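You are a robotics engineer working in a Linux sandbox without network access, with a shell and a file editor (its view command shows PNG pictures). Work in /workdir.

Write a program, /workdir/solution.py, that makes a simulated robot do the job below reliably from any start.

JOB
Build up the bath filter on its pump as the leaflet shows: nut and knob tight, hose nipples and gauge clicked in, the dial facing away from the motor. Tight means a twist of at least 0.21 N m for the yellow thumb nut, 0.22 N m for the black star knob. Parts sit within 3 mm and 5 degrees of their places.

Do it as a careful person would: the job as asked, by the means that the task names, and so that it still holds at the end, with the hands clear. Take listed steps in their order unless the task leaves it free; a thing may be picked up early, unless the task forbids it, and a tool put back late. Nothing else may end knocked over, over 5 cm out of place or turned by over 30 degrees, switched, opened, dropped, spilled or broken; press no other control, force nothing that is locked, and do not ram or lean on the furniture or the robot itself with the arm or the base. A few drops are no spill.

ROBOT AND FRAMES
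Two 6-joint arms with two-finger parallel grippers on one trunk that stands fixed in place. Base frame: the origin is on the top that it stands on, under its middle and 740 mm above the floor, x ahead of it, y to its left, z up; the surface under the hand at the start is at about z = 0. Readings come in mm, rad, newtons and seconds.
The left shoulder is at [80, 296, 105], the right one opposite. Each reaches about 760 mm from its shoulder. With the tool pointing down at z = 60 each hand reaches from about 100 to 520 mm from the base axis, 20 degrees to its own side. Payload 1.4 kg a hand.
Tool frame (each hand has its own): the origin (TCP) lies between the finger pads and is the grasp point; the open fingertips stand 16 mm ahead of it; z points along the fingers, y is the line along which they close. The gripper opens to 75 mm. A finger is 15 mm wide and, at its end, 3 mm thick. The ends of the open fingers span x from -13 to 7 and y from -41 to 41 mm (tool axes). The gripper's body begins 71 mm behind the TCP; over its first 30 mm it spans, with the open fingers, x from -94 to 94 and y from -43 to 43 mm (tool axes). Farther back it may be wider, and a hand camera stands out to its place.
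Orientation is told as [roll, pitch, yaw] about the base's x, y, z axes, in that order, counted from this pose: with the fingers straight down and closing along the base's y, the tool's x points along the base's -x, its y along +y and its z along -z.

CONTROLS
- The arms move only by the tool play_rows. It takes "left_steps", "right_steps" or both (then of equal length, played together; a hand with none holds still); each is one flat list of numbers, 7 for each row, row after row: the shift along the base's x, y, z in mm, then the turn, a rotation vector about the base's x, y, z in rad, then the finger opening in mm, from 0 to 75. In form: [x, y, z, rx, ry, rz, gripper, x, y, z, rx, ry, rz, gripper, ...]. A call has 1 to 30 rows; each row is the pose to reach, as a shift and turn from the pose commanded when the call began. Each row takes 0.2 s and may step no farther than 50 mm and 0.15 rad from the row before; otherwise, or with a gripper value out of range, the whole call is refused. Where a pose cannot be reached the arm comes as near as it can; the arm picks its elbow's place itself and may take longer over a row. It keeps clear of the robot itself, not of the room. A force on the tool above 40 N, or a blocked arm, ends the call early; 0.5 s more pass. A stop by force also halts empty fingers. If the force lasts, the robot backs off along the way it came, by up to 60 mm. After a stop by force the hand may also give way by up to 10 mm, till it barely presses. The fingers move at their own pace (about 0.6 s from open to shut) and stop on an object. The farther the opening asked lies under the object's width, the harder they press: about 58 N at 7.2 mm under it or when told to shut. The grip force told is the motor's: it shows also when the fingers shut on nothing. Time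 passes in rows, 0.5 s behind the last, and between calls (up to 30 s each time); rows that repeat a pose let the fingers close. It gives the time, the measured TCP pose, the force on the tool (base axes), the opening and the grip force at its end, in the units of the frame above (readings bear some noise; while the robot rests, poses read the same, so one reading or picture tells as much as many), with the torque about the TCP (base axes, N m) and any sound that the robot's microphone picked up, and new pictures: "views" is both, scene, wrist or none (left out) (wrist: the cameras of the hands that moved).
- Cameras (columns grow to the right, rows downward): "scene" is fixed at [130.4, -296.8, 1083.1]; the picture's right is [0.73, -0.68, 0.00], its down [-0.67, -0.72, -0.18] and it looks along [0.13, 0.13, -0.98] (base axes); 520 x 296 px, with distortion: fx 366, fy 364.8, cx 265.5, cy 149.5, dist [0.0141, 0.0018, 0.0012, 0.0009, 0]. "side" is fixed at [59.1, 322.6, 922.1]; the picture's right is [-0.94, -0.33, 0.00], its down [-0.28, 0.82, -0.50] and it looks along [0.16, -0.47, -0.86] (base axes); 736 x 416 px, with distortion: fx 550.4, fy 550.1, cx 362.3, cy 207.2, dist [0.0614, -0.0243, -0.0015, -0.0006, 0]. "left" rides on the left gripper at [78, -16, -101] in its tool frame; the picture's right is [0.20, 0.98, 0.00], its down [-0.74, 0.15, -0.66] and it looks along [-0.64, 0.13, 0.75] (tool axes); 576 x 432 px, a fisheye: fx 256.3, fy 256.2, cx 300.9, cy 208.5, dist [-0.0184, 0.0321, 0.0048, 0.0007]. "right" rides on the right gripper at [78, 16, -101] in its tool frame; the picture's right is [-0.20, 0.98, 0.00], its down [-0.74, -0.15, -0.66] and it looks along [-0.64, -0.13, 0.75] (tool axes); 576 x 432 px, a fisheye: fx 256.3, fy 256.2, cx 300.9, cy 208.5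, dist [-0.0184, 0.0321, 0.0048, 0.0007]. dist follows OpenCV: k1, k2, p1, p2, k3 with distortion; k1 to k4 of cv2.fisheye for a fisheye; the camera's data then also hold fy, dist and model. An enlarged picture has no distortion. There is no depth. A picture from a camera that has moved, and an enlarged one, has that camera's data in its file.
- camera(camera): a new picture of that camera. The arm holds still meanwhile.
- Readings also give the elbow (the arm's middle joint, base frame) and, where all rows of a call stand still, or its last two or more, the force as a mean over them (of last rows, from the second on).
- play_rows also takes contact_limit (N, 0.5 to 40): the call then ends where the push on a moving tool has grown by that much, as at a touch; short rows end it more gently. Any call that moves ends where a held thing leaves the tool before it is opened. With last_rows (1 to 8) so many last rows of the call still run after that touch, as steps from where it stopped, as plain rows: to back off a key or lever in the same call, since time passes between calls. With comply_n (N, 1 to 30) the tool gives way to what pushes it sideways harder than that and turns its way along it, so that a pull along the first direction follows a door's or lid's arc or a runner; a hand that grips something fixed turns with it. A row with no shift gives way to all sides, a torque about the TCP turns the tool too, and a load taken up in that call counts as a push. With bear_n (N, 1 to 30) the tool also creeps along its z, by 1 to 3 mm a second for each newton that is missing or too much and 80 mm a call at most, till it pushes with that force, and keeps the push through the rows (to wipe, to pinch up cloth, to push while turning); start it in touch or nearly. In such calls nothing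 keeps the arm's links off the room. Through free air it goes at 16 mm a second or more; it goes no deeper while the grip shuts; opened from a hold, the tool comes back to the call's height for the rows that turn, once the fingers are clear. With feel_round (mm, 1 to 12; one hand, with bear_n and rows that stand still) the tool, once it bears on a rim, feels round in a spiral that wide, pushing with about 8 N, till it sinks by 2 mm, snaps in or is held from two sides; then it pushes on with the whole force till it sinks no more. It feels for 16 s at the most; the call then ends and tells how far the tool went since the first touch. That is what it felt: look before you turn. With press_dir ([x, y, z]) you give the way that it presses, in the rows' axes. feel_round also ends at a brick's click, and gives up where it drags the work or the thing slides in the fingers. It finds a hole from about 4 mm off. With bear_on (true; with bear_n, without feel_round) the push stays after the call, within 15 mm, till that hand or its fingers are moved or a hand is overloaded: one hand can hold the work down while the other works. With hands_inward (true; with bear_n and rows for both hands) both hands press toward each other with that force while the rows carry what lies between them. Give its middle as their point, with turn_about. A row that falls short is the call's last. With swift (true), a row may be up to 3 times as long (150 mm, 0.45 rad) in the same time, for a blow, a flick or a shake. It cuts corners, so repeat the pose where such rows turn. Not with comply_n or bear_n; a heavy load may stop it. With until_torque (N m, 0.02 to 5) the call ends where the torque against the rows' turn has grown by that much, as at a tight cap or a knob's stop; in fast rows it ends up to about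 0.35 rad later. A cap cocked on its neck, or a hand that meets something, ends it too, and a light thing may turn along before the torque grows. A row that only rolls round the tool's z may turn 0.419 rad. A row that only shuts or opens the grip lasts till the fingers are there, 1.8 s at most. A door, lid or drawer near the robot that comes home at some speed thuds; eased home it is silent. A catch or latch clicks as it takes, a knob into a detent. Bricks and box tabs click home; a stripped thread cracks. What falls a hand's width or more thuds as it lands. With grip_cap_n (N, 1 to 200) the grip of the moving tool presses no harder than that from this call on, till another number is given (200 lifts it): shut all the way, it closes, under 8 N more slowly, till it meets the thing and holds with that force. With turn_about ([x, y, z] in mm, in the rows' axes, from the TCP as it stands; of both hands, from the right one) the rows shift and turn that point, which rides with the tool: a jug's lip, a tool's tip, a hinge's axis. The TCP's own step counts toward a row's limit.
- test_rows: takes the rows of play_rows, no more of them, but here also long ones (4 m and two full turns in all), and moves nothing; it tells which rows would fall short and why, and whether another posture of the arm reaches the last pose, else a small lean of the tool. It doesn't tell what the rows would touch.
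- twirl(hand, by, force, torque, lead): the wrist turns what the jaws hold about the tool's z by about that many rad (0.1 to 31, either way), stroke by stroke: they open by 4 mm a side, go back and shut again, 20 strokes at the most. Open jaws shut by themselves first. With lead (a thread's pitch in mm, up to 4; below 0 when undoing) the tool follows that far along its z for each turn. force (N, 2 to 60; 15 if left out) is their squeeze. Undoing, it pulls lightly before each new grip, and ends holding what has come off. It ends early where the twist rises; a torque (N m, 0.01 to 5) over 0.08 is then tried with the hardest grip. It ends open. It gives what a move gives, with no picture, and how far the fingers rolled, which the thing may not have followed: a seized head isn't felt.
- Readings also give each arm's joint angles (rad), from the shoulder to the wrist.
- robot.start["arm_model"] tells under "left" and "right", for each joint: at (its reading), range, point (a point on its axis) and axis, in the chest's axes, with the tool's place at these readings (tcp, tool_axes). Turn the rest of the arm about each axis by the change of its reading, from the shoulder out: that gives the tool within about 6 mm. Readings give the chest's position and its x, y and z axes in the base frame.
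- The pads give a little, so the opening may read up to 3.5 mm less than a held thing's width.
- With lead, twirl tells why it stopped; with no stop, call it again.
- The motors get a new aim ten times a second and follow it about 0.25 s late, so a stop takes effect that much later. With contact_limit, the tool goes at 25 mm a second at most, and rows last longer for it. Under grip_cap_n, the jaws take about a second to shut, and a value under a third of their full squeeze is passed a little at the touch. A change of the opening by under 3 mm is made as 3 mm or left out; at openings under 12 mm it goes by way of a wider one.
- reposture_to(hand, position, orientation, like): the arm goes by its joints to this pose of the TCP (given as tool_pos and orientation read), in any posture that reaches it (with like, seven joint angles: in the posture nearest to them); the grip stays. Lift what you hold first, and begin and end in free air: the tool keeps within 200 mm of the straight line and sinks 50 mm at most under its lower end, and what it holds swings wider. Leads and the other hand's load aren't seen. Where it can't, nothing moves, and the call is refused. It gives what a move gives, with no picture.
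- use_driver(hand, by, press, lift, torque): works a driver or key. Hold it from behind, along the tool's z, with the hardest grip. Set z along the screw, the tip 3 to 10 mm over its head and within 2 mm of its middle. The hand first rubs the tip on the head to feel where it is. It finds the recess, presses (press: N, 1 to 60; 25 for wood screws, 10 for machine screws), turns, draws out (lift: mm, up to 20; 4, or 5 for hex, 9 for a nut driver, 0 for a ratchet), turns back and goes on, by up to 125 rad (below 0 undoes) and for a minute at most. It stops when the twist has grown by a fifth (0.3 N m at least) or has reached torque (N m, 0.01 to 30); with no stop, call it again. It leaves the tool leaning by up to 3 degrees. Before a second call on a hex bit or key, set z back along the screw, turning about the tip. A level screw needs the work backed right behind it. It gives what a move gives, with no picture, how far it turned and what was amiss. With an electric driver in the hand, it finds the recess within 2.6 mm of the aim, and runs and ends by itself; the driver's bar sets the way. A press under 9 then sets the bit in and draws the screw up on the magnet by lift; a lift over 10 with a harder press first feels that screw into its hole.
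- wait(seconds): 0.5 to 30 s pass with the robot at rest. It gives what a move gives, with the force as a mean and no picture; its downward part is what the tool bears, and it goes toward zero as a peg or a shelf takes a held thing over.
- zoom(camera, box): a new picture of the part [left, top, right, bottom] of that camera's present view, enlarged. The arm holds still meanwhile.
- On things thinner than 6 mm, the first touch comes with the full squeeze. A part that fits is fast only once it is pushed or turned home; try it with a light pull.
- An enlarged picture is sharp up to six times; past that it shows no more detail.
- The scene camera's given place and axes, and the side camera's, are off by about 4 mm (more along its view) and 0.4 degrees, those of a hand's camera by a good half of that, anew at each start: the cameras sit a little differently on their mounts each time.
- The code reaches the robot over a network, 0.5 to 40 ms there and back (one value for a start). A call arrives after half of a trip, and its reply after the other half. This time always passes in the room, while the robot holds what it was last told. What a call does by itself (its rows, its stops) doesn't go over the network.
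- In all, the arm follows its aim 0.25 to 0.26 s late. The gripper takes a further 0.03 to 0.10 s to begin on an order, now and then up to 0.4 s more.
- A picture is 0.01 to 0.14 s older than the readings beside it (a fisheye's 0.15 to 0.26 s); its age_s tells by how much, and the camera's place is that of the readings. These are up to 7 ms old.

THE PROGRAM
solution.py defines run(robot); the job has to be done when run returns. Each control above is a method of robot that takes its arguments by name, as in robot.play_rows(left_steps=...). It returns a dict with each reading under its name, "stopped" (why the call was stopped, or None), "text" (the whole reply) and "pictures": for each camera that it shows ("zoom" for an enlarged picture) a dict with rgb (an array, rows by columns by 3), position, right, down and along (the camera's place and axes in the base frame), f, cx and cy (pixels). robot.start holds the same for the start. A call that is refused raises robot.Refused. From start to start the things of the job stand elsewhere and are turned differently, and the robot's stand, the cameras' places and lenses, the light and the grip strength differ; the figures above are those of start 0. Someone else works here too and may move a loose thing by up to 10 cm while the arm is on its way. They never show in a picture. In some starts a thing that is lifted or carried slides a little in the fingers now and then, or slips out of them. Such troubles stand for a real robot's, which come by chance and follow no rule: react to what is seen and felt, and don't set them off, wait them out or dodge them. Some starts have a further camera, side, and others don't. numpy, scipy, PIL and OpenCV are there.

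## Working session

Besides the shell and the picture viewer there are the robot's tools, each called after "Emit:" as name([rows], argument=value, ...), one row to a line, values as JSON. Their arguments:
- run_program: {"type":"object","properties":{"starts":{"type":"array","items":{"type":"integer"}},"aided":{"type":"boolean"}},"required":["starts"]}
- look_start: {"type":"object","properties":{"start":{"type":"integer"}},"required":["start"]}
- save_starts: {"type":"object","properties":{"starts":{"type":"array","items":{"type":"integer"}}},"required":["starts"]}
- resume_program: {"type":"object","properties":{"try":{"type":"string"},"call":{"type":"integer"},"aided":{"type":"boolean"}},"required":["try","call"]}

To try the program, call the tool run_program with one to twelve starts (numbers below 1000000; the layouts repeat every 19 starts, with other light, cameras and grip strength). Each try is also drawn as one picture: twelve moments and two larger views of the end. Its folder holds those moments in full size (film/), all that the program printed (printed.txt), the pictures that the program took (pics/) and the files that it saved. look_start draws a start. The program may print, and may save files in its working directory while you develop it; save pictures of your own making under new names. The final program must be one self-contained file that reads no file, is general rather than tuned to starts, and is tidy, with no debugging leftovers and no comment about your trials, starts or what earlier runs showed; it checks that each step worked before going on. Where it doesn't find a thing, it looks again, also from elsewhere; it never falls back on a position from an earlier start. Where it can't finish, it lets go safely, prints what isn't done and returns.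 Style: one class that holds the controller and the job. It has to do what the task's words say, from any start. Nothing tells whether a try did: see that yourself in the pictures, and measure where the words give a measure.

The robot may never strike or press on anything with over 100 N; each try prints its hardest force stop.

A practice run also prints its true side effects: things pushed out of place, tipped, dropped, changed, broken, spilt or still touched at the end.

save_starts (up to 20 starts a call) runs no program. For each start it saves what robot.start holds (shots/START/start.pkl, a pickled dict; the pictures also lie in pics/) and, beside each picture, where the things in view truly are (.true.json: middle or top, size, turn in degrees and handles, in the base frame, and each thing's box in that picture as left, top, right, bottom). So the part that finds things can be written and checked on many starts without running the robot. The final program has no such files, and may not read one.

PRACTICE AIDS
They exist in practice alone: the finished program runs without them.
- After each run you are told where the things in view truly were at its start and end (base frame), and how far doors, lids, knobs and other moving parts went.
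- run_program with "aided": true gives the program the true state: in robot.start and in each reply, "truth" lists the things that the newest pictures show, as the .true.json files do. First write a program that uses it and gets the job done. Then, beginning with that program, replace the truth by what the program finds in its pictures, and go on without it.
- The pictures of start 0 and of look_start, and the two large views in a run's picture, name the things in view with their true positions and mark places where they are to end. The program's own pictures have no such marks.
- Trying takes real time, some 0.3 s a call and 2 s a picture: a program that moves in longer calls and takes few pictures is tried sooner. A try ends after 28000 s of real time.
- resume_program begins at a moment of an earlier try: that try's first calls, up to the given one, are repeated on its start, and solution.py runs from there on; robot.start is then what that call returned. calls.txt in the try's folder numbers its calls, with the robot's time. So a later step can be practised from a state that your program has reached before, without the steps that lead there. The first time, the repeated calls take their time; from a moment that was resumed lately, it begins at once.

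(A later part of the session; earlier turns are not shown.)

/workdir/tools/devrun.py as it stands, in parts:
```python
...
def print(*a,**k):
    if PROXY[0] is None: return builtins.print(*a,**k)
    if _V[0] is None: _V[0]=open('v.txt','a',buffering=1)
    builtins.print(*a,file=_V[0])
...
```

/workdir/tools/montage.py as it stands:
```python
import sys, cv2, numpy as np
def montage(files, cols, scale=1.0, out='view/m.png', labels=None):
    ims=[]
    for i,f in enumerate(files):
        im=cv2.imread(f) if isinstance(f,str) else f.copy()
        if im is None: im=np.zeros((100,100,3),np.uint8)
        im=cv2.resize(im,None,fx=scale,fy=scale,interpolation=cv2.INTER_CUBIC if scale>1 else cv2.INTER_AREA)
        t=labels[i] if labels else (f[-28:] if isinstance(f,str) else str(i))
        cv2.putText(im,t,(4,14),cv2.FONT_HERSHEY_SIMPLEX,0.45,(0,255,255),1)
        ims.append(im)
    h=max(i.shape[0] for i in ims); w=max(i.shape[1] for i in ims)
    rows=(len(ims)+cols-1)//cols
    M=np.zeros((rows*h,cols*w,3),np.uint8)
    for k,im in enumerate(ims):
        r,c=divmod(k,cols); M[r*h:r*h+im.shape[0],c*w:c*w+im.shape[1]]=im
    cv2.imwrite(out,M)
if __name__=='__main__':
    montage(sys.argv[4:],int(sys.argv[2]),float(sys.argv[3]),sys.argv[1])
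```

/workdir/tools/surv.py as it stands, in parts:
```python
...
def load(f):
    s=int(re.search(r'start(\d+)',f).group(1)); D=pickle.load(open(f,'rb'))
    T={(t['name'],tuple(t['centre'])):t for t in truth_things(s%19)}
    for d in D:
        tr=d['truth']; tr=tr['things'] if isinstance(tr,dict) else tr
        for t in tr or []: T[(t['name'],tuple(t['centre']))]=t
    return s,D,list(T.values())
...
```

View /workdir/runs/023_start11/film.png

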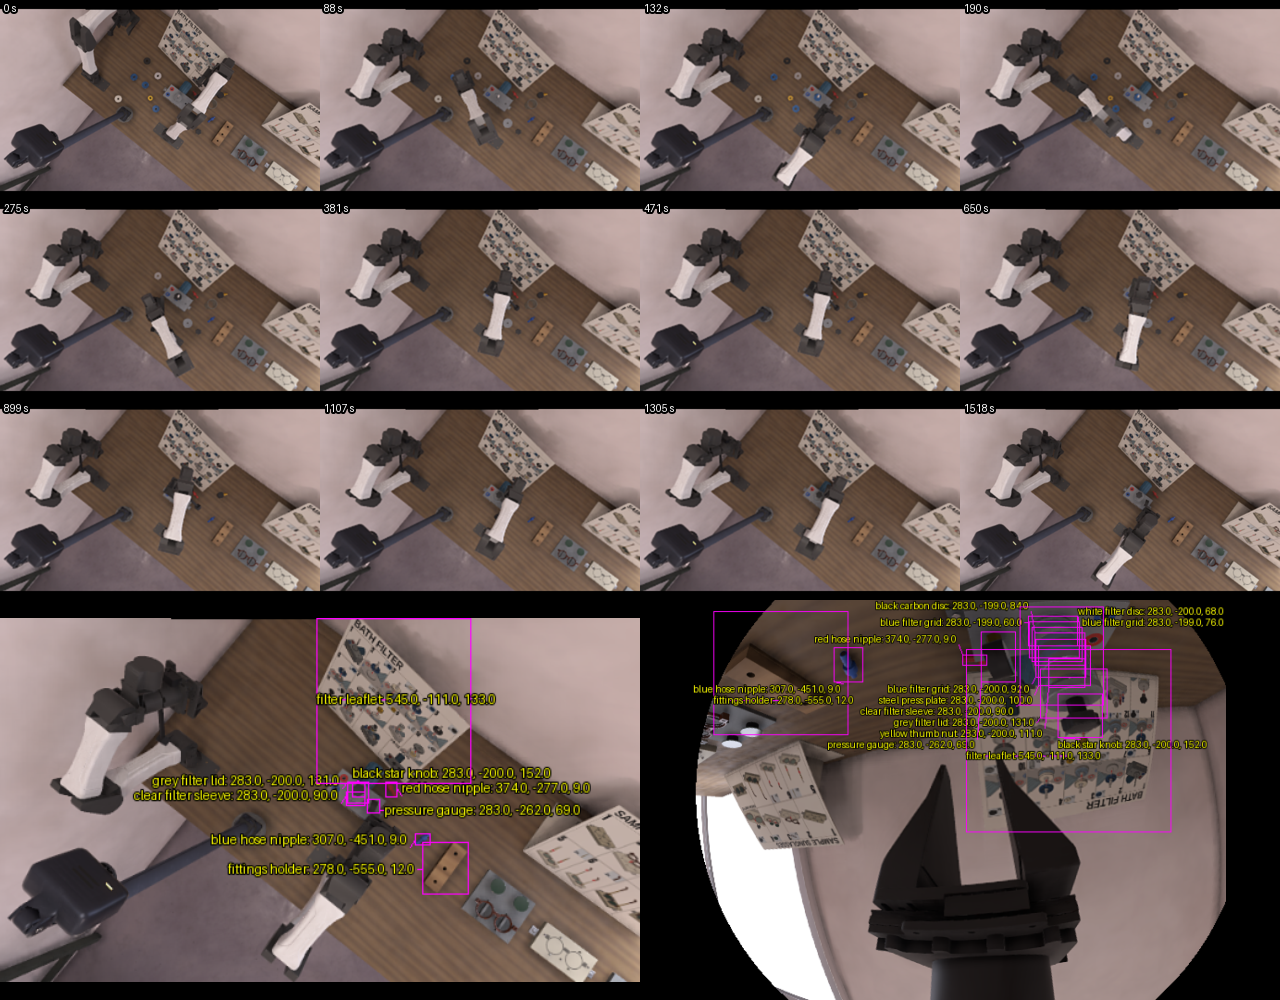

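```bash
cd /workdir; awk '/checkpoint 551/,/\[637\]/' runs/023_start11/v.txt | cut -c1-200; grep -v " fit[0-9]" runs/023_start16/v.txt | awk '/gauge/,0' | cut -c1-200
```

```text
== checkpoint 551 t=999.7 gauge
PLAN gauge [ 468.43 -417.99] right lean 30 cost 4.5  (0.2s)
   [553] fit177 see_loose gauge step [ 1.31  0.08 -4.99] [0.01 0.16 0.93] sup 0.65 n 144 sur 6.0
   [553] fit178 see_loose gauge step [-0.34 -1.49 -4.97] [0.02 0.15 1.62] sup 0.62 n 145 sur 6.0
   [553] fit179 see_loose gauge step [ 3.22  2.69 -5.03] [0.01 0.16 1.47] sup 0.66 n 145 sur 6.1
!! gauge: the gauge is not where it was
pump [ 277.49 -202.  ] -1 leaflet True
parts blue nipple 299,-453 1.06 h-15 | red nipple 367,-281 0.96 h70 | dark gauge 469,-418 0.68 h-45 | dark knob 180,364 0.43
  [571] t=1012 recover -> None
PLAN gauge [ 469.24 -418.5 ] right lean 30 cost 4.5  (0.1s)
   [574] fit180 see_loose gauge step [ 1.   -0.   -0.83] [ 0.18 -0.22  1.81] sup 0.66 n 143 sur 1.1
   [574] fit181 see_loose gauge step [-1.75 -2.56 -0.83] [ 0.13 -0.24  0.68] sup 0.64 n 142 sur 1.2
   [574] fit182 see_loose gauge step [ 2.27  1.94 -0.73] [ 0.12 -0.23  1.19] sup 0.65 n 145 sur 1.1
   [578] fit183 see_loose gauge step [ 0.05 -0.83  0.24] [-0.17  0.05  0.16] sup 0.86 n 135 sur 0.7
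  [583] t=1039 pick -> True
   [586] fit184 see_pump  step [-2.74  3.12  2.12] [0.13 0.24 0.02] sup 0.89 n 45 sur 3.7
   [587] fit185 see_load gauge step [-1.18 -1.7   1.02] [ 0.1  -0.36 -0.01] sup 0.79 n 72 sur 4.8
   [587] fit186 see_load gauge step [-1.4  -1.69  1.22] [ 0.08 -0.41 -0.03] sup 0.77 n 72 sur 4.2
   [591] fit187 see_pump  step [-2.47  2.78  3.32] [0.13 0.22 0.08] sup 0.88 n 51 sur 4.3
   [592] fit188 see_load gauge step [-1.69 -1.44  0.77] [ 0.03 -0.36  0.08] sup 0.74 n 68 sur 4.4
   [592] fit189 see_load gauge step [-1.97 -1.54  1.06] [ 0.15 -0.42  0.16] sup 0.71 n 68 sur 3.5
   [596] fit190 see_pump  step [-0.97  1.49  2.29] [0.07 0.08 0.07] sup 0.88 n 49 sur 3.3
   [597] fit191 see_load gauge step [-1.59 -1.3   0.77] [ 0.11 -0.42  0.08] sup 0.77 n 65 sur 4.0
   [597] fit192 see_load gauge step [-2.26 -1.43  1.36] [ 0.36 -0.58  0.27] sup 0.76 n 64 sur 3.1
   [601] fit193 see_pump  step [-0.81  1.2   2.18] [0.04 0.07 0.04] sup 0.90 n 48 sur 3.0
   [602] fit194 see_load gauge step [-1.43 -1.82  0.91] [ 0.23 -0.3   0.34] sup 0.76 n 68 sur 4.6
   [602] fit195 see_load gauge step [-2.01 -1.81  1.43] [ 0.34 -0.44  0.37] sup 0.76 n 67 sur 3.8
  [602] t=1061 aim -> 1.26
  [605] t=1066 insert -> True
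   [608] fit196 see_pump  step [-1.13  1.36  1.16] [ 0.06  0.1  -0.01] sup 0.88 n 48 sur 2.3
   [609] fit197 see_standing gauge step [ 0.16  1.41 -3.79] [ 0.39 -0.71  3.11] sup 0.71 n 121 sur 3.5
   [609] fit198 see_standing gauge step [ 0.78 -0.31 -0.81] [ 0.43 -0.32  0.84] sup 0.26 n 120 sur 1.5
   [609] fit199 see_standing gauge step [-0.07  1.44 -3.84] [ 0.46 -0.39 -6.92] sup 0.72 n 121 sur 3.5
  [609] t=1069 see_standing -> 0.66
  [609] t=1069 plan_turn -> right lean 0 turn 25 cost 24.7
   [611] fit200 see_pump  step [-1.71 -1.01 -1.2 ] [ 0.02  0.09 -0.41] sup 0.98 n 170 sur 4.2
   [612] fit201 see_standing gauge step [1.67 0.25 0.36] [0.37 0.55 0.02] sup 0.74 n 116 sur 2.6
   [612] fit202 see_standing gauge step [ 1.65 -2.02 -0.31] [-0.63  0.62  6.19] sup 0.41 n 90 sur 4.0
   [612] fit203 see_standing gauge step [1.66 0.64 1.02] [ 0.22 -0.58 -3.41] sup 0.27 n 109 sur 2.8
  [612] t=1077 see_standing -> 1.01
  [613] t=1080 straddle -> 1.01
   [619] fit204 see_pump  step [-0.83 -0.39 -0.15] [-0.07  0.01  0.08] sup 0.99 n 144 sur 1.4
   [620] fit205 see_standing gauge step [ 0.85 -1.4  -0.95] [-1.36 -0.34 -0.91] sup 0.75 n 114 sur 3.2
   [620] fit206 see_standing gauge step [ 0.78  0.72 -0.79] [ 0.1  -0.29  7.18] sup 0.33 n 114 sur 1.9
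   [620] fit207 see_standing gauge step [ 0.31  0.57 -0.54] [ 0.35 -0.05 -9.85] sup 0.80 n 112 sur 1.6
  [620] t=1088 see_standing -> 0.48
  [620] t=1088 plan_turn -> right lean 10 turn 0 cost 23.7
   [622] fit208 see_pump  step [-0.14  0.01  0.08] [-0.05 -0.02  0.03] sup 0.99 n 165 sur 0.5
   [623] fit209 see_standing gauge step [-0.09  0.44  0.13] [ 0.15  0.06 -0.03] sup 0.70 n 136 sur 0.7
   [623] fit210 see_standing gauge step [ 0.09 -0.26  0.77] [-0.16 -0.52  5.3 ] sup 0.34 n 108 sur 1.2
   [623] fit211 see_standing gauge step [ 0.51 -0.2  -0.25] [ 0.16 -0.19 -0.59] sup 0.26 n 130 sur 0.9
  [623] t=1091 see_standing -> 0.54
  [626] t=1096 straddle -> 0.54
   [630] fit212 see_pump  step [-0.06 -0.23  0.02] [-0.05 -0.02  0.05] sup 0.99 n 166 sur 0.6
   [631] fit213 see_standing gauge step [-0.22  0.68  0.19] [ 0.11  0.43 -0.05] sup 0.70 n 135 sur 1.2
   [631] fit214 see_standing gauge step [-0.04 -0.17  1.56] [ 0.28 -0.71  4.17] sup 0.28 n 106 sur 1.6
   [631] fit215 see_standing gauge step [ 1.26 -0.61 -0.58] [-0.32 -1.11 -1.91] sup 0.25 n 128 sur 2.7
  [631] t=1101 see_standing -> 0.72
  [631] t=1101 plan_turn -> right lean 10 turn 0 cost 23.7
   [633] fit216 see_pump  step [-0.05 -0.56 -0.06] [-0.02 -0.02 -0.05] sup 0.99 n 166 sur 0.9
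   [634] fit217 see_standing gauge step [-0.11  0.56 -0.19] [ 0.09  0.37 -0.12] sup 0.71 n 135 sur 1.0
   [634] fit218 see_standing gauge step [ 0.26 -0.28  0.54] [-0.44 -0.59  5.95] sup 0.35 n 108 sur 1.4
   [634] fit219 see_standing gauge step [ 0.22 -0.21  0.42] [-0.28 -0.2  -0.64] sup 0.27 n 128 sur 0.7
  [634] t=1104 see_standing -> 0.60
  [637] t=1108 straddle -> 0.60
parts blue nipple 332,25 1.02 h79 | light disc -24,347 0.98 | blue disc 356,222 0.98 | dark gauge 369,-158 0.98 h-20 | light lid 262,-87 0.98 | yellow nut 29,162 0.97 | blue disc 221,565 0.97 | light 
pump [241.48 149.03] 1 leaflet True
parts blue nipple 332,25 1.01 h79 | dark gauge 369,-158 1.00 h-20 | light disc -24,347 0.98 | blue disc 356,222 0.98 | light lid 262,-87 0.98 | yellow nut 29,162 0.97 | blue disc 221,565 0.97 | light 
pump [241.48 149.03] 1 leaflet True
parts blue nipple 332,25 1.01 h79 | dark gauge 369,-158 1.00 h-20 | light disc -24,347 0.98 | light disc 364,392 0.98 | light lid 262,-87 0.98 | blue disc 356,222 0.98 | yellow nut 29,162 0.97 | blue 
== checkpoint 43 t=57.1 first blue grid
PLAN first blue grid [329.74 469.8 ] left lean 31 cost 2.5  (1.5s)
  [61] t=103 pick -> True
  [69] t=112 aim -> 5.24
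  [70] t=118 lower -> True
  [74] t=121 see_standing -> -0.96
== checkpoint 74 t=120.9 white disc
PLAN white disc [351.46 393.1 ] left lean 31 cost 2.6  (0.7s)
  [86] t=139 pick -> True
  [104] t=155 aim -> 5.24
  [105] t=161 lower -> True
  [109] t=164 see_standing -> 0.05
== checkpoint 109 t=163.9 second blue grid
PLAN second blue grid [209.92 566.28] left lean 31 cost 3.4  (1.3s)
  [121] t=184 pick -> True
!! second blue grid: the second blue grid cannot be lined up
  [158] t=225 put_down -> None
pump [227.72 149.69] 0 leaflet True
parts blue nipple 317,25 1.03 h79 | dark gauge 354,-158 1.02 h-20 | light disc -37,349 0.98 | blue disc 343,222 0.98 | light lid 247,-85 0.97 | blue disc 344,329 0.97 | yellow nut 16,164 0.97 | red ni
  [172] t=228 recover -> None
PLAN second blue grid [344.53 329.8 ] left lean 31 cost 3.4  (0.8s)
  [185] t=256 pick -> True
  [198] t=268 aim -> 5.41
  [199] t=273 lower -> True
  [203] t=276 see_standing -> -0.44
== checkpoint 203 t=276.4 carbon disc
PLAN carbon disc [213.49 278.85] left lean 23 cost 4.8  (0.7s)
  [214] t=294 pick -> True
  [227] t=308 aim -> 0.70
  [228] t=313 lower -> True
  [232] t=316 see_standing -> -0.67
== checkpoint 232 t=316.2 third blue grid
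PLAN third blue grid [342.82 222.16] left lean 23 cost 4.5  (0.5s)
  [243] t=333 pick -> True
  [252] t=342 aim -> 0.35
  [253] t=346 lower -> True
  [257] t=349 see_standing -> 0.06
== checkpoint 257 t=349.2 steel plate
PLAN steel plate [-37.7 349.4] left lean -15 cost 13.1 via [160. -30.] (3.5s)
  [268] t=371 pick -> True
  [274] t=388 put_down -> None
PLAN steel plate [160. -30.] right lean 31 cost 4.0  (1.0s)
  [292] t=418 pick -> False
PLAN steel plate [167.6  -30.39] right lean 0 cost 11.4 via [160. -30.] (12.3s)
  [303] t=445 pick -> True
  [308] t=451 put_down -> None
PLAN steel plate [160. -30.] right lean 31 cost 4.0  (0.9s)
  [318] t=465 pick -> True
  [325] t=473 aim -> 1.05
  [326] t=476 lower -> True
  [330] t=480 see_standing -> -0.70
== checkpoint 330 t=479.6 thumb nut
PLAN thumb nut [ 16.57 162.54] left lean 15 cost 5.8  (0.8s)
  [342] t=505 pick -> True
  [350] t=516 aim -> 2.09
  [351] t=520 lower -> True
  [355] t=523 see_standing -> 9.11
  [355] t=523 plan_turn -> left lean 15 turn -140 cost 3.2
  [358] t=528 see_standing -> 9.87
  [361] t=533 straddle -> 9.87
  [387] t=604 see_standing -> 6.69
  [414] t=678 see_standing -> 3.27
  [441] t=751 see_standing -> -0.16
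   [449] STOP stopped in row 2 (left hand): the torque grew by the amount asked; the commanded pose is now the measured one
  [453] t=773 see_standing -> -0.83
   [456] STOP stopped in row 4 (left hand): the torque grew by the amount asked; the commanded pose is now the measured one
  [460] t=782 see_standing -> -0.81
  [461] t=783 screw -> None
== checkpoint 461 t=783.1 sleeve
PLAN sleeve [ 99.84 157.81] right lean 38 cost 0.5  (0.4s)
  [473] t=805 pick -> True
  [488] t=819 aim -> 5.76
  [489] t=825 lower -> True
  [493] t=828 see_standing -> -0.92
== checkpoint 493 t=828.3 lid
PLAN lid [251.07 -86.05] left lean 26 cost 2.6  (1.0s)
  [506] t=852 pick -> True
  [515] t=861 aim -> 0.52
  [516] t=864 lower -> True
  [520] t=867 see_standing -> -0.10
== checkpoint 520 t=867.2 star knob
PLAN star knob [ 75.49 -44.7 ] right lean 36 cost 1.3  (0.7s)
  [533] t=890 pick -> True
  [550] t=905 aim -> 5.06
  [551] t=907 lower -> True
  [555] t=910 see_standing -> 7.78
  [555] t=910 plan_turn -> left lean 15 turn -135 cost 4.7
  [560] t=921 see_standing -> 7.51
  [562] t=925 straddle -> 7.51
  [588] t=995 see_standing -> 5.31
  [615] t=1067 see_standing -> 2.95
  [642] t=1139 see_standing -> 0.77
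   [650] STOP stopped in row 5 (left hand): the torque grew by the amount asked; the commanded pose is now the measured one
  [654] t=1163 see_standing -> 0.11
   [657] STOP stopped in row 6 (left hand): the torque grew by the amount asked; the commanded pose is now the measured one
  [661] t=1173 see_standing -> 0.08
  [662] t=1174 screw -> None
== checkpoint 662 t=1174.4 gauge
PLAN gauge [ 359.2  -157.03] right lean 38 cost 6.5  (0.4s)
  [674] t=1193 pick -> True
  [693] t=1215 aim -> 2.23
  [695] t=1218 insert -> True
  [699] t=1221 see_standing -> -1.40
  [699] t=1221 plan_turn -> left lean -10 turn 54 cost 3.2
  [705] t=1238 see_standing -> -0.48
  [707] t=1242 straddle -> -0.48
   [712] TEXT heard: snap
  [716] t=1255 see_standing -> 1.62
  [716] t=1255 push_home -> None
== checkpoint 716 t=1255.2 blue nipple
PLAN blue nipple [318.99  26.3 ] right lean 15 cost 11.4 via [340. -30.] (1.7s)
  [721] t=1268 pick -> False
!! blue nipple: no hand can take the blue nipple where it lies
pump [228.41 149.75] 1 leaflet True
parts blue nipple 318,26 1.03 h79 | red nipple 142,47 0.93 h175 | dark knob 230,-282 0.42
  [737] t=1279 recover -> None
PLAN blue nipple [318.66  26.86] right lean 15 cost 11.4 via [340. -30.] (2.1s)
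  [750] t=1313 pick -> True
  [755] t=1322 put_down -> None
PLAN blue nipple [340. -30.] left lean 32 cost 3.3  (0.3s)
  [769] t=1345 pick -> True
!! blue nipple: there is no clear way for the left arm
  [775] t=1361 put_down -> None
pump [228.5  149.67] 1 leaflet True
parts blue nipple 344,300 0.96 h0 | red nipple 142,47 0.94 h175 | dark knob 230,-282 0.42
  [788] t=1364 recover -> None
PLAN blue nipple [344.55 300.11] left lean 32 cost 3.1  (0.3s)
  [799] t=1391 pick -> True
!! blue nipple: there is no clear way for the left arm
  [805] t=1405 put_down -> None
pump [228.5 149.7] 1 leaflet True
parts red nipple 142,47 0.93 h175 | blue nipple 343,298 0.93 h0 | dark knob 230,-282 0.42 | dark knob 322,461 0.42 | dark knob -186,518 0.41
  [819] t=1409 recover -> None
PLAN blue nipple [343.07 298.63] left lean 32 cost 3.1  (0.4s)
  [830] t=1437 pick -> True
!! blue nipple: there is no clear way for the left arm
  [836] t=1452 put_down -> None
pump [228.52 149.69] 1 leaflet True
parts red nipple 142,47 0.93 h175 | blue nipple 346,300 0.90 h0 | dark knob -179,523 0.48 | dark knob 230,-282 0.42 | dark knob 322,461 0.42
  [849] t=1454 recover -> None
PLAN blue nipple [346.05 300.13] left lean 32 cost 3.1  (0.3s)
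  [861] t=1483 pick -> True
!! blue nipple: there is no clear way for the left arm
  [867] t=1496 put_down -> None
pump [228.52 149.64] 1 leaflet True
parts red nipple 142,47 0.94 h175 | blue nipple 343,300 0.93 h0 | dark knob 230,-282 0.42 | dark knob 322,461 0.42
  [880] t=1498 recover -> None
PLAN blue nipple [343.07 300.11] left lean 32 cost 3.1  (0.1s)
  [892] t=1520 pick -> True
!! blue nipple: there is no clear way for the left arm
!! Not done: blue nipple, red nipple (there is no clear way for the left arm)
  [897] t=1529 put_down -> None
errors left [ 0.67  0.54 -0.46  1.5   1.29  1.84  0.04  0.07  0.23] [ 1.41 -2.73  2.44] [0.09 0.   0.15] base [ 1.84 -0.51 -1.53] [ 0.1  -0.95]
errors right [ 0.3   0.71 -0.32 -1.61 -0.89  2.4   0.01 -0.09  0.34] [ 4.45 -1.33  0.23] [-0.16 -0.15 -0.04] base [-9.01 -5.76 -1.38] [-0.05 -0.44]
scene_error [-12.43  -0.15] pump [228.55 149.71]
time {'zoom': (284, 466), 'play_rows': (614, 2360)} cpu 294
!! left: 2 real 3110 s
```

```bash
cd /workdir/runs/023_start11; python3 ../../tools/montage.py ../../view/m.png 4 0.8 f179.jpg f183.jpg f194.jpg f193.jpg f197.jpg f201.jpg f207.jpg f209.jpg f200.jpg f208.jpg f213.jpg f217.jpg; python3 - <<'E'
import pickle
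L=pickle.load(open('log.pkl','rb'))['log']
for n,name,k,r in L:
    if 600<n<632 and name=='play_rows': print(n,{a:b for a,b in k.items() if 'steps' not in a},len(k['right_steps'])//7,k['right_steps'][-1],r['right_tool_pos'],r['right_orientation'],r['right_force'],r['right_wrist_torque'],r['right_grip_width'],r.get('heard'))
print([ (n,r.get('heard')) for n,name,k,r in L if r.get('heard')])
E
```

```text
603 {} 7 0.0 [279.9, -273.6, 95.6] [0.07, 1.07, -1.845] [-0.2, -0.1, 2.0] [0.14, 0.0, -0.05] 38.8 None
604 {} 4 0.0 [279.7, -272.7, 94.5] [0.072, 1.058, -1.843] [0.7, -1.4, -0.1] [0.11, -0.05, -0.06] 38.8 None
605 {} 1 0.0 [279.9, -272.8, 94.2] [0.078, 1.061, -1.838] [1.7, -5.4, -3.0] [0.05, 0.01, 0.04] 38.8 None
606 {} 3 52.0 [279.9, -272.8, 94.1] [0.078, 1.061, -1.836] [-0.4, -0.3, -0.2] [0.0, -0.03, -0.02] 51.7 None
607 {} 4 52.0 [279.6, -272.1, 118.9] [0.08, 1.061, -1.836] [-0.7, -0.6, -1.5] [-0.04, 0.01, 0.02] 51.7 None
610 {} 30 30.0 [284.1, -260.0, 128.8] [0.018, -0.021, -0.273] [2.1, -0.1, 2.0] [-0.05, 0.01, 0.04] 29.8 None
613 {} 5 30.0 [282.4, -260.8, 102.9] [0.019, -0.012, -0.279] [0.6, 0.7, 1.4] [-0.02, 0.03, 0.03] 29.8 None
614 {'grip_cap_n': 55} 8 0.0 [282.3, -260.7, 103.0] [0.019, -0.012, -0.278] [0.6, 0.5, 0.1] [-0.02, 0.02, -0.05] 19.1 None
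615 {} 8 0.0 [282.1, -259.8, 102.5] [0.012, -0.012, 0.153] [2.3, -0.4, 4.3] [-0.03, 0.0, -0.04] 19.1 None
616 {} 3 0.0 [282.1, -259.7, 102.5] [0.014, -0.014, 0.164] [-1.9, 0.1, 1.8] [-0.04, -0.04, -0.07] 19.1 None
617 {} 3 30.0 [282.7, -259.3, 101.9] [0.017, -0.017, 0.169] [2.4, -0.8, 0.8] [-0.02, 0.07, -0.03] 30.1 None
618 {} 4 30.0 [284.3, -259.6, 127.5] [0.017, -0.023, 0.171] [-1.0, -0.6, -1.7] [0.01, 0.0, 0.04] 30.1 None
621 {} 4 30.0 [281.8, -259.0, 129.6] [0.013, -0.192, 0.168] [2.2, -0.3, 1.2] [0.01, 0.04, 0.0] 30.1 None
624 {} 5 30.0 [282.6, -258.7, 106.8] [0.013, -0.194, 0.166] [0.1, -0.1, 0.3] [-0.01, 0.04, 0.05] 30.1 None
625 {} 3 30.0 [282.1, -258.9, 105.1] [0.013, -0.194, 0.166] [0.6, -1.4, 0.7] [0.03, 0.04, 0.03] 30.1 None
626 {} 3 30.0 [282.5, -258.5, 105.1] [0.013, -0.194, 0.166] [-2.2, -2.0, -1.4] [0.03, 0.03, 0.04] 30.1 None
627 {'grip_cap_n': 55} 8 0.0 [282.5, -258.7, 105.2] [0.013, -0.194, 0.166] [-0.5, 0.0, 0.1] [0.04, 0.03, 0.01] 19.1 None
628 {} 3 30.0 [283.0, -258.2, 105.2] [0.013, -0.194, 0.166] [0.5, 0.3, -0.5] [-0.02, -0.01, 0.0] 30.1 None
629 {} 4 30.0 [283.5, -258.3, 131.0] [0.013, -0.194, 0.166] [-0.8, 0.6, -1.6] [0.02, 0.0, 0.01] 30.1 None
[]
```

View /workdir/view/m.png

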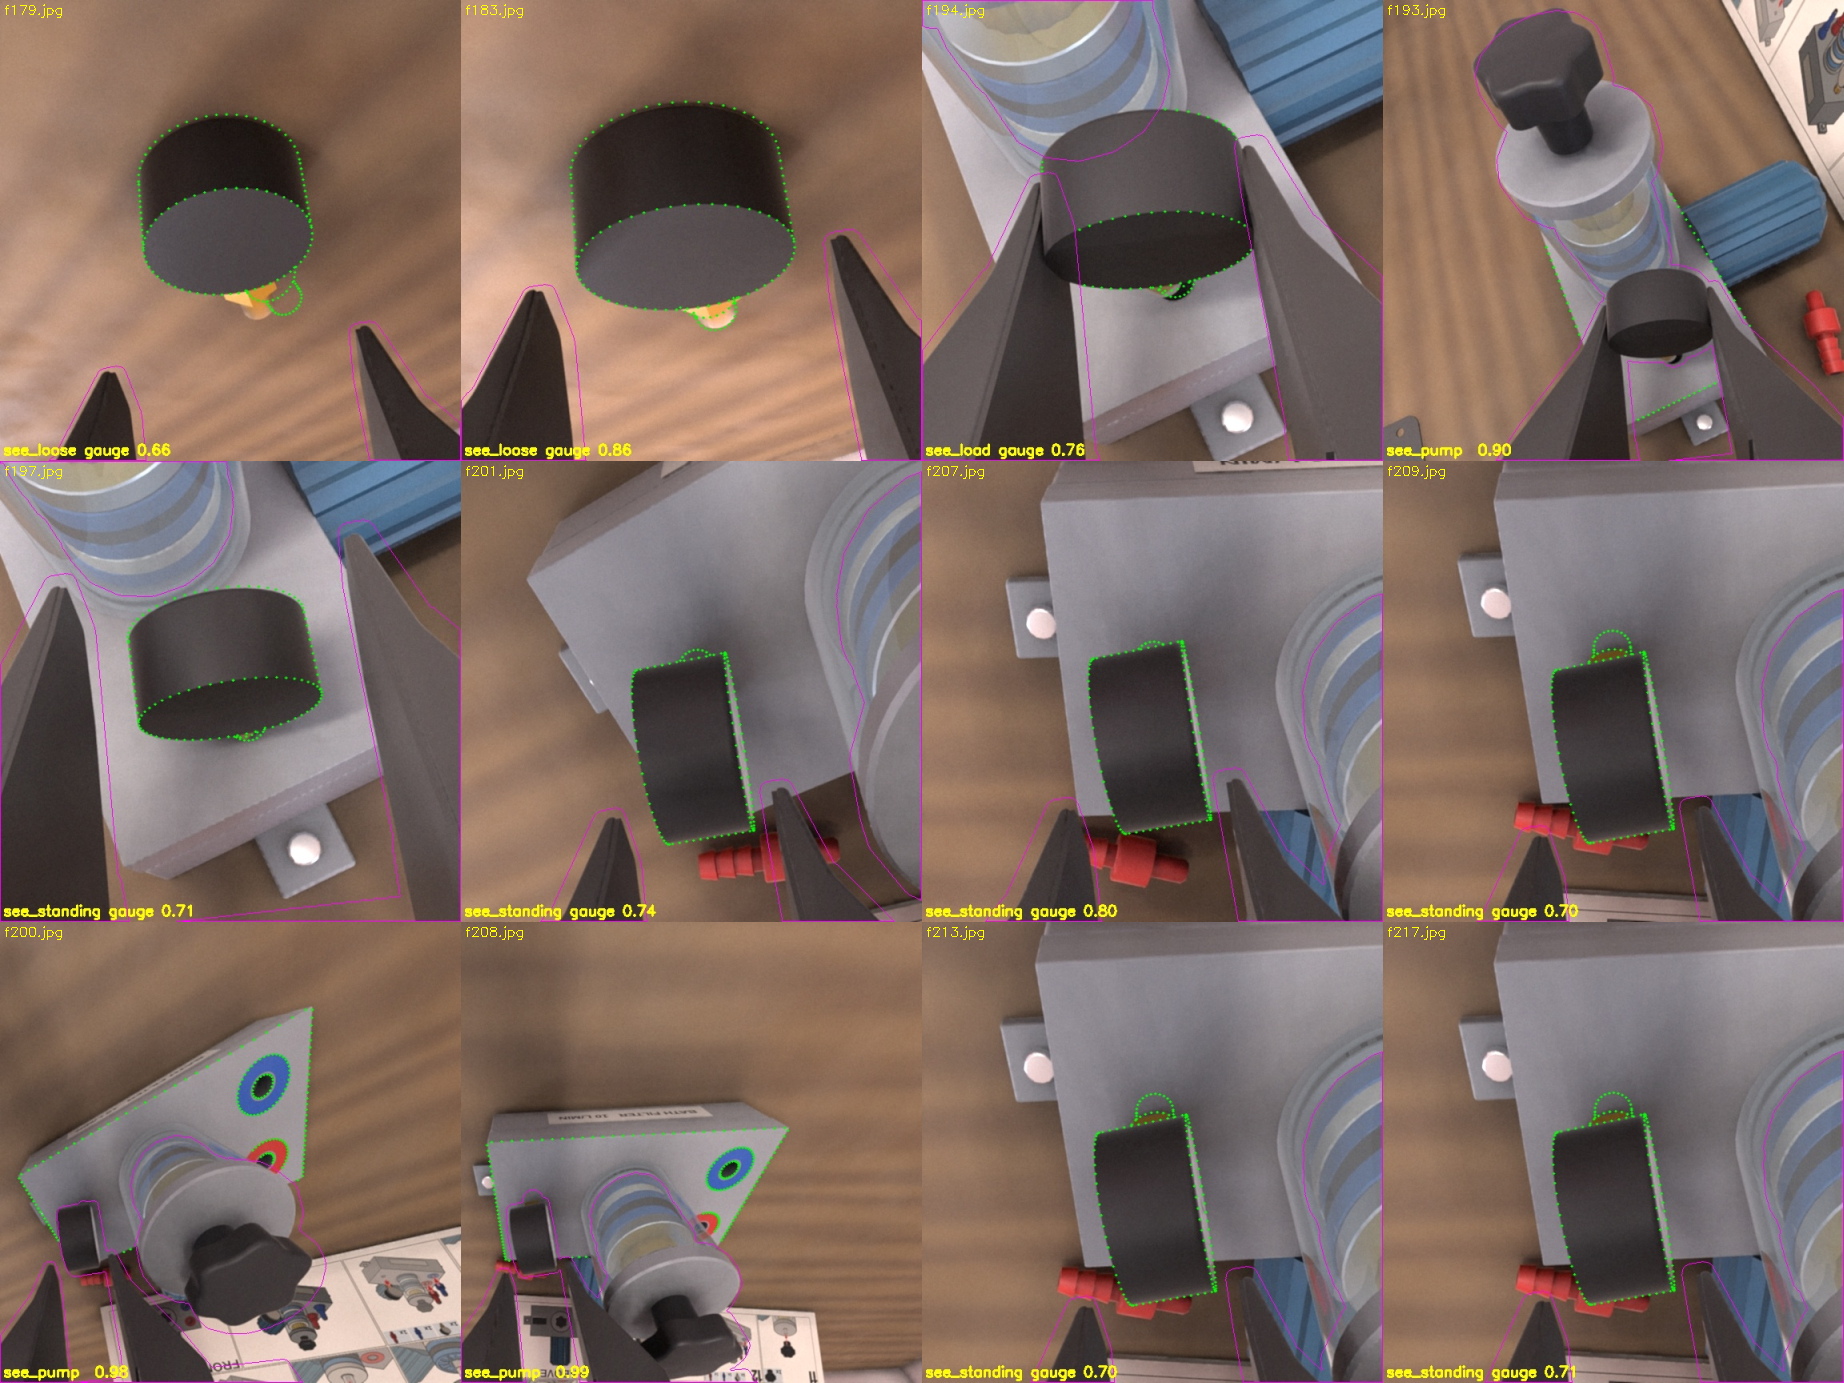

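```bash
cd /workdir/runs/023_start11; python3 - <<'E'
import pickle,numpy as np
np.set_printoptions(precision=2,suppress=True,linewidth=200)
D=pickle.load(open('log.pkl','rb')); L=D['log']
for n,name,k,r in L:
    if n in (551,552,553,554,572,573,574,575,576,577,578):
        if name=='play_rows': print(n,r['t'],len(k['right_steps'])//7,np.array(k['right_steps'][-7:]),r['right_tool_pos'],r['right_orientation'],r['right_joint angles'],r['right_force'])
        else: print(n,name,r)
for f in D['fits']:
    if f['n'] in(553,574,578): print(f['n'],f['lens']['position'],f['lens'].get('age_s'),f['camera'][:3,3],f['guess'][:3,3],f['pose'][:3,3],np.sqrt(np.diag(f['spread'])))
E
cd ../023_start16;  awk '/checkpoint 109/,/\[158\]/' v.txt | cut -c1-160
```

```text
551 999.7 2 [ 0.05 -0.18 24.96  0.   -0.   -0.   44.  ] [285.0, -198.7, 194.0] [-0.019, -0.286, 1.658] [0.408, -0.105, 0.0, 1.627, 1.51, 1.306, -1.232] [-1.9, -0.8, -2.2]
552 1006.7 30 [ 178.45 -204.05 -129.79    0.18   -0.28   -2.42   52.  ] [462.2, -402.4, 65.1] [0.019, -0.539, -0.789] [-0.19, 0.288, 0.0, 1.772, 0.613, 1.848, 0.527] [-7.1, 0.3, -1.2]
553 zoom {'stopped': None, 'text': '3.17 times; it has an f, cx and cy of its own', '3.17 times; it has an f, cx and cy of its own': ''}
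554 1008.3 2 [-0.04  0.14 20.02  0.    0.   -0.   52.  ] [462.9, -401.8, 84.1] [0.019, -0.539, -0.789] [-0.188, 0.276, 0.0, 1.71, 0.688, 1.848, 0.527] [-0.5, -1.1, -3.7]
572 1025.5 13 [ 248.04 -103.7  -151.46    0.1     0.23   -0.78   52.  ] [461.9, -402.3, 62.3] [0.019, -0.537, -0.779] [-0.192, 0.29, 0.0, 1.778, 0.602, 1.841, 0.517] [-3.6, -0.2, -0.7]
573 1026.7 3 [ 2.24 -1.1   1.94 -0.01 -0.   -0.01 52.  ] [465.4, -403.2, 65.3] [0.019, -0.546, -0.782] [-0.19, 0.295, 0.0, 1.761, 0.607, 1.848, 0.518] [-3.2, 0.2, -0.4]
574 zoom {'stopped': None, 'text': '3.12 times; it has an f, cx and cy of its own', '3.12 times; it has an f, cx and cy of its own': ''}
575 1028.7 4 [ -1.34  -1.61 -22.87  -0.     0.     0.03  52.  ] [463.4, -405.2, 43.8] [0.012, -0.545, -0.759] [-0.197, 0.312, 0.0, 1.827, 0.522, 1.84, 0.492] [-1.0, 1.1, 1.5]
576 1029.9 3 [ 0.66  0.39 -1.37  0.   -0.    0.01 52.  ] [464.4, -405.1, 41.4] [0.012, -0.545, -0.754] [-0.197, 0.319, 0.0, 1.829, 0.511, 1.838, 0.487] [-0.2, 0.1, 0.0]
577 1031.0 3 [-0.34  0.29  1.03  0.   -0.    0.   52.  ] [463.9, -405.1, 41.5] [0.018, -0.543, -0.75] [-0.201, 0.314, 0.0, 1.836, 0.508, 1.829, 0.482] [3.6, 0.7, -0.9]
578 zoom {'stopped': None, 'text': '3.80 times; it has an f, cx and cy of its own', '3.80 times; it has an f, cx and cy of its own': ''}
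553 [ 388.4 -307.   110.6] 0.219 [ 379.48 -306.7   110.21] [ 491.84 -441.81   10.  ] [ 493.15 -441.73    5.01] [12.59 12.57  0.83  0.01  0.01  0.15]
553 [ 388.4 -307.   110.6] 0.219 [ 379.48 -306.7   110.21] [ 486.38 -446.15   10.  ] [ 486.04 -447.64    5.03] [12.59 12.57  0.83  0.01  0.01  0.15]
553 [ 388.4 -307.   110.6] 0.219 [ 379.48 -306.7   110.21] [ 496.28 -436.42   10.  ] [ 499.51 -433.72    4.97] [12.59 12.57  0.83  0.01  0.01  0.15]
574 [ 390.7 -308.2  110.3] 0.233 [ 381.77 -307.91  109.87] [ 492.86 -442.12   10.  ] [ 493.86 -442.12    9.17] [12.59 12.58  0.84  0.01  0.01  0.15]
574 [ 390.7 -308.2  110.3] 0.233 [ 381.77 -307.91  109.87] [ 487.43 -446.51   10.  ] [ 485.67 -449.07    9.17] [12.59 12.58  0.84  0.01  0.01  0.15]
574 [ 390.7 -308.2  110.3] 0.233 [ 381.77 -307.91  109.87] [ 497.25 -436.69   10.  ] [ 499.51 -434.75    9.27] [12.59 12.58  0.84  0.01  0.01  0.15]
578 [ 386.3 -312.5   86.6] 0.223 [ 377.24 -312.01   86.45] [ 493.85 -442.11    9.38] [ 493.9  -442.93    9.63] [4.2  4.37 0.8  0.01 0.01 0.15]
== checkpoint 109 t=163.9 second blue grid
PLAN second blue grid [209.92 566.28] left lean 31 cost 3.4  (1.3s)
   [112] fit31 see_loose disc step [-1.93 -0.7   0.33] [ 0.04  0.03 -2.4 ] sup 0.93 n 218 sur 0.5
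   [116] fit32 see_loose disc step [ 0.79 -0.66 -0.1 ] [-0.02 -0.01  2.65] sup 0.96 n 205 sur 0.5
  [121] t=184 pick -> True
   [123] fit33 see_pump  step [-0.12 -0.46 -0.04] [-0.02 -0.04 -0.01] sup 0.99 n 244 sur 0.7
   [124] fit34 see_load disc step [-2.06 -0.2   0.99] [-0.2   0.61  0.13] sup 0.97 n 145 sur 3.6
   [124] fit35 see_load disc step [-2.84 -0.02  2.04] [-0.23  0.29  0.14] sup 0.94 n 145 sur 1.2
   [128] fit36 see_pump  step [ 0.39  0.49 -0.09] [-0.06 -0.01  0.17] sup 0.98 n 251 sur 1.5
   [129] fit37 see_load disc step [-2.16  0.05  0.92] [-0.18  0.55  0.11] sup 0.96 n 145 sur 3.6
   [129] fit38 see_load disc step [-2.8   0.18  1.79] [-0.21  0.29  0.12] sup 0.97 n 146 sur 1.2
   [133] fit39 see_pump  step [ 0.31  0.39 -0.11] [-0.09 -0.03  0.17] sup 0.98 n 251 sur 1.5
   [134] fit40 see_load disc step [-2.12  0.01  1.23] [-0.16  0.47  0.1 ] sup 0.99 n 146 sur 3.7
   [134] fit41 see_load disc step [-2.65  0.13  1.95] [-0.19  0.25  0.11] sup 0.96 n 146 sur 1.1
   [138] fit42 see_pump  step [-0.17 -0.28  0.22] [-0.05 -0.09 -0.01] sup 1.00 n 251 sur 0.9
   [139] fit43 see_load disc step [-1.99  0.29  0.87] [-0.15  0.62  0.09] sup 0.97 n 144 sur 3.4
   [139] fit44 see_load disc step [-2.68  0.46  1.8 ] [-0.23  0.37  0.12] sup 0.97 n 144 sur 1.5
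   [143] fit45 see_pump  step [ 0.24  0.02 -0.41] [-0.04 -0.02  0.1 ] sup 0.99 n 251 sur 1.0
   [144] fit46 see_load disc step [-2.15 -0.27  1.26] [-0.12  0.6   0.08] sup 0.95 n 145 sur 3.8
   [144] fit47 see_load disc step [-2.92 -0.1   2.31] [-0.17  0.3   0.11] sup 0.96 n 145 sur 1.2
   [148] fit48 see_pump  step [-0.2  -0.07 -0.25] [ 0.01 -0.04 -0.08] sup 1.00 n 250 sur 0.8
   [149] fit49 see_load disc step [-2.11 -0.04  1.18] [-0.14  0.54  0.09] sup 0.98 n 146 sur 3.7
   [149] fit50 see_load disc step [-2.76  0.12  2.07] [-0.17  0.27  0.1 ] sup 0.97 n 146 sur 1.1
!! second blue grid: the second blue grid cannot be lined up
  [158] t=225 put_down -> None
```

```bash
cd /workdir/runs/023_start16; python3 - <<'E'
import pickle,numpy as np
np.set_printoptions(precision=2,suppress=True,linewidth=200)
D=pickle.load(open('log.pkl','rb')); L=D['log']
last=None
for n,name,k,r in L:
    if name=='play_rows':
        h='left' if 'left_steps' in k else 'right'
        p=np.r_[r[h+'_tool_pos'],np.degrees(r[h+'_orientation'])]
        if 121<n<153 or 86<n<105:
            s=np.array(k[h+'_steps'][-7:-1]); s[3:]=np.degrees(s[3:])
            print(n,len(k[h+'_steps'])//7,'cmd',s,'got',p-last,'j',np.degrees(r[h+'_joint angles'])[[0,1,3,4,5,6]])
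        last=p
E
```

```text
87 14 cmd [-119.85 -243.3   147.63   -1.14   -0.16  -54.88] got [-119.2  -243.    146.9    -1.15   -0.11  -54.6 ] j [ 43.2  -28.02 113.27  62.4   94.88   9.  ]
90 3 cmd [ -2.57   0.05 -13.84  -0.09  -0.05   0.3 ] got [ -2.7   -0.6  -13.1    0.    -0.29   0.4 ] j [ 44.   -29.51 117.28  59.7   95.51  10.03]
91 3 cmd [ 0.13  0.65 -0.74  0.06  0.2  -0.1 ] got [ 0.7  0.9 -0.1  0.   0.   0. ] j [ 43.72 -29.51 117.28  59.7   95.4    9.8 ]
92 3 cmd [-0.57 -0.25 -0.64  0.06  0.2  -0.1 ] got [-0.6  -1.    0.    0.11  0.46 -0.23] j [ 44.   -28.99 116.88  59.99  95.4    9.91]
95 3 cmd [-0.39  1.02 -0.73 -0.15 -0.16 -0.  ] got [-0.9   2.6  -1.2   0.   -0.34  0.11] j [ 43.72 -29.91 117.8   59.7   95.4    9.68]
96 3 cmd [ 0.51 -1.58  0.47  0.03  0.13 -0.12] got [ 0.7  -1.5  -0.2  -0.46  0.17  0.17] j [ 43.37 -29.62 117.63  59.59  94.88   9.68]
97 3 cmd [-0.19 -0.08  0.67  0.26 -0.22 -0.04] got [ 0.1  -1.4   0.7   0.34 -0.11 -0.57] j [ 44.   -29.28 117.4   59.7   95.28   9.68]
100 3 cmd [ 0.36  0.93  0.23 -0.07  0.06  0.36] got [0.2  1.7  0.6  0.   0.11 0.52] j [ 43.72 -29.39 117.23  59.87  95.28   9.8 ]
101 3 cmd [ 0.16 -0.77 -0.37 -0.13 -0.03 -0.16] got [ 0.1  -0.4  -0.4   0.    0.11  0.  ] j [ 43.72 -29.22 117.23  59.87  95.4    9.8 ]
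102 3 cmd [ 0.06 -0.37  0.03 -0.19 -0.13 -0.16] got [ 0.3 -0.9  0.   0.  -0.4 -0.4] j [ 43.77 -29.39 117.4   59.47  95.28   9.63]
122 23 cmd [  22.19 -418.45  145.04   -2.36   -0.64  -79.92] got [  22.9  -417.7   146.     -2.18    0.23  -78.95] j [ 44.92 -27.22 112.41  63.71  98.72  15.13]
125 3 cmd [ -3.     0.16 -15.18  -1.08  -0.52   0.2 ] got [ -2.2    0.8  -16.5   -0.92  -1.03   0.63] j [ 44.92 -29.79 117.97  59.47  98.32  15.3 ]
126 3 cmd [-0.8  -0.64  1.32  0.07  0.05  0.06] got [-1.5  -1.9   1.4  -0.29 -0.17  0.4 ] j [ 45.61 -29.91 117.69  59.82  98.72  16.21]
127 3 cmd [ 0.7   1.26 -0.08  0.37  0.1  -0.18] got [1.5  0.9  1.   0.17 0.4  0.11] j [ 44.98 -29.39 117.11  60.22  98.38  15.93]
130 3 cmd [-0.42  1.1  -1.26  0.13 -0.12 -0.22] got [-1.9   1.8  -2.3   0.4   0.   -0.63] j [ 45.32 -30.02 117.91  60.1   98.72  15.7 ]
131 3 cmd [ 1.48 -0.7   1.04 -0.17  0.03  0.2 ] got [ 1.5  -0.1   0.6   0.11  0.   -0.11] j [ 45.09 -29.68 117.69  60.1   98.72  15.41]
132 3 cmd [-0.02 -0.6   0.44 -0.26  0.07  0.25] got [ 0.6  -1.4   0.8  -0.52 -0.23  0.34] j [ 44.92 -29.68 117.63  59.82  98.32  15.41]
135 3 cmd [-0.77  0.89 -0.1   0.28  0.17  0.2 ] got [-0.1  -0.1  -0.1   0.    0.06  0.4 ] j [ 45.09 -29.68 117.63  59.87  98.49  15.93]
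136 3 cmd [-0.67  0.99  0.    0.25  0.11 -0.2 ] got [-1.    1.1  -0.6   0.11  0.46 -0.11] j [ 44.98 -29.51 117.4   60.39  98.49  15.93]
137 3 cmd [ 0.33 -0.11  0.6  -0.04 -0.25 -0.15] got [ 0.1  -0.1   1.7   0.29 -0.4  -0.4 ] j [ 45.09 -29.68 117.23  60.39  98.72  15.58]
140 3 cmd [-0.27 -1.04 -1.01 -0.21  0.01 -0.07] got [-0.1   0.4  -1.2   0.    0.23  0.  ] j [ 45.09 -29.62 117.4   60.39  98.72  15.58]
141 3 cmd [-0.17 -1.44  0.19 -0.31 -0.2  -0.07] got [-1.2  -1.7  -0.3  -0.06 -0.29 -0.11] j [ 45.78 -29.79 117.63  60.1   98.89  15.99]
142 3 cmd [ 1.03  0.26  0.49 -0.14  0.04  0.07] got [ 0.8   0.4   0.8   0.   -0.11  0.23] j [ 45.49 -29.79 117.51  60.1   98.89  15.99]
145 3 cmd [ 0.69  0.75 -0.68  0.01  0.14 -0.03] got [ 1.6   0.8  -1.   -0.63  0.29  0.46] j [ 44.52 -29.68 117.69  59.82  97.98  15.53]
146 3 cmd [-0.91 -0.05  0.32  0.36 -0.35 -0.15] got [-0.7  -1.    0.2   0.4  -0.11 -0.57] j [ 45.09 -29.68 117.63  59.82  98.38  15.53]
147 3 cmd [-0.21  0.95  0.12  0.11 -0.1   0.21] got [-0.1   1.3   0.3   0.52 -0.17 -0.29] j [ 45.32 -29.91 117.69  59.87  98.78  15.41]
150 3 cmd [-0.61 -0.72 -0.09 -0.21  0.26  0.03] got [-0.8  -0.3   0.2  -0.52  0.    0.17] j [ 45.09 -30.02 117.69  59.87  98.38  15.41]
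151 3 cmd [ 0.19 -0.42 -0.29  0.18  0.06  0.14] got [-0.1  -0.4   0.1  -0.11  0.    0.52] j [ 45.32 -30.02 117.69  59.87  98.72  15.93]
152 3 cmd [ 0.29 -0.02 -0.39  0.26  0.02 -0.31] got [ 0.   -0.6  -0.1   0.52  0.17 -0.69] j [ 45.61 -29.62 117.4   60.22  98.78  15.58]
```

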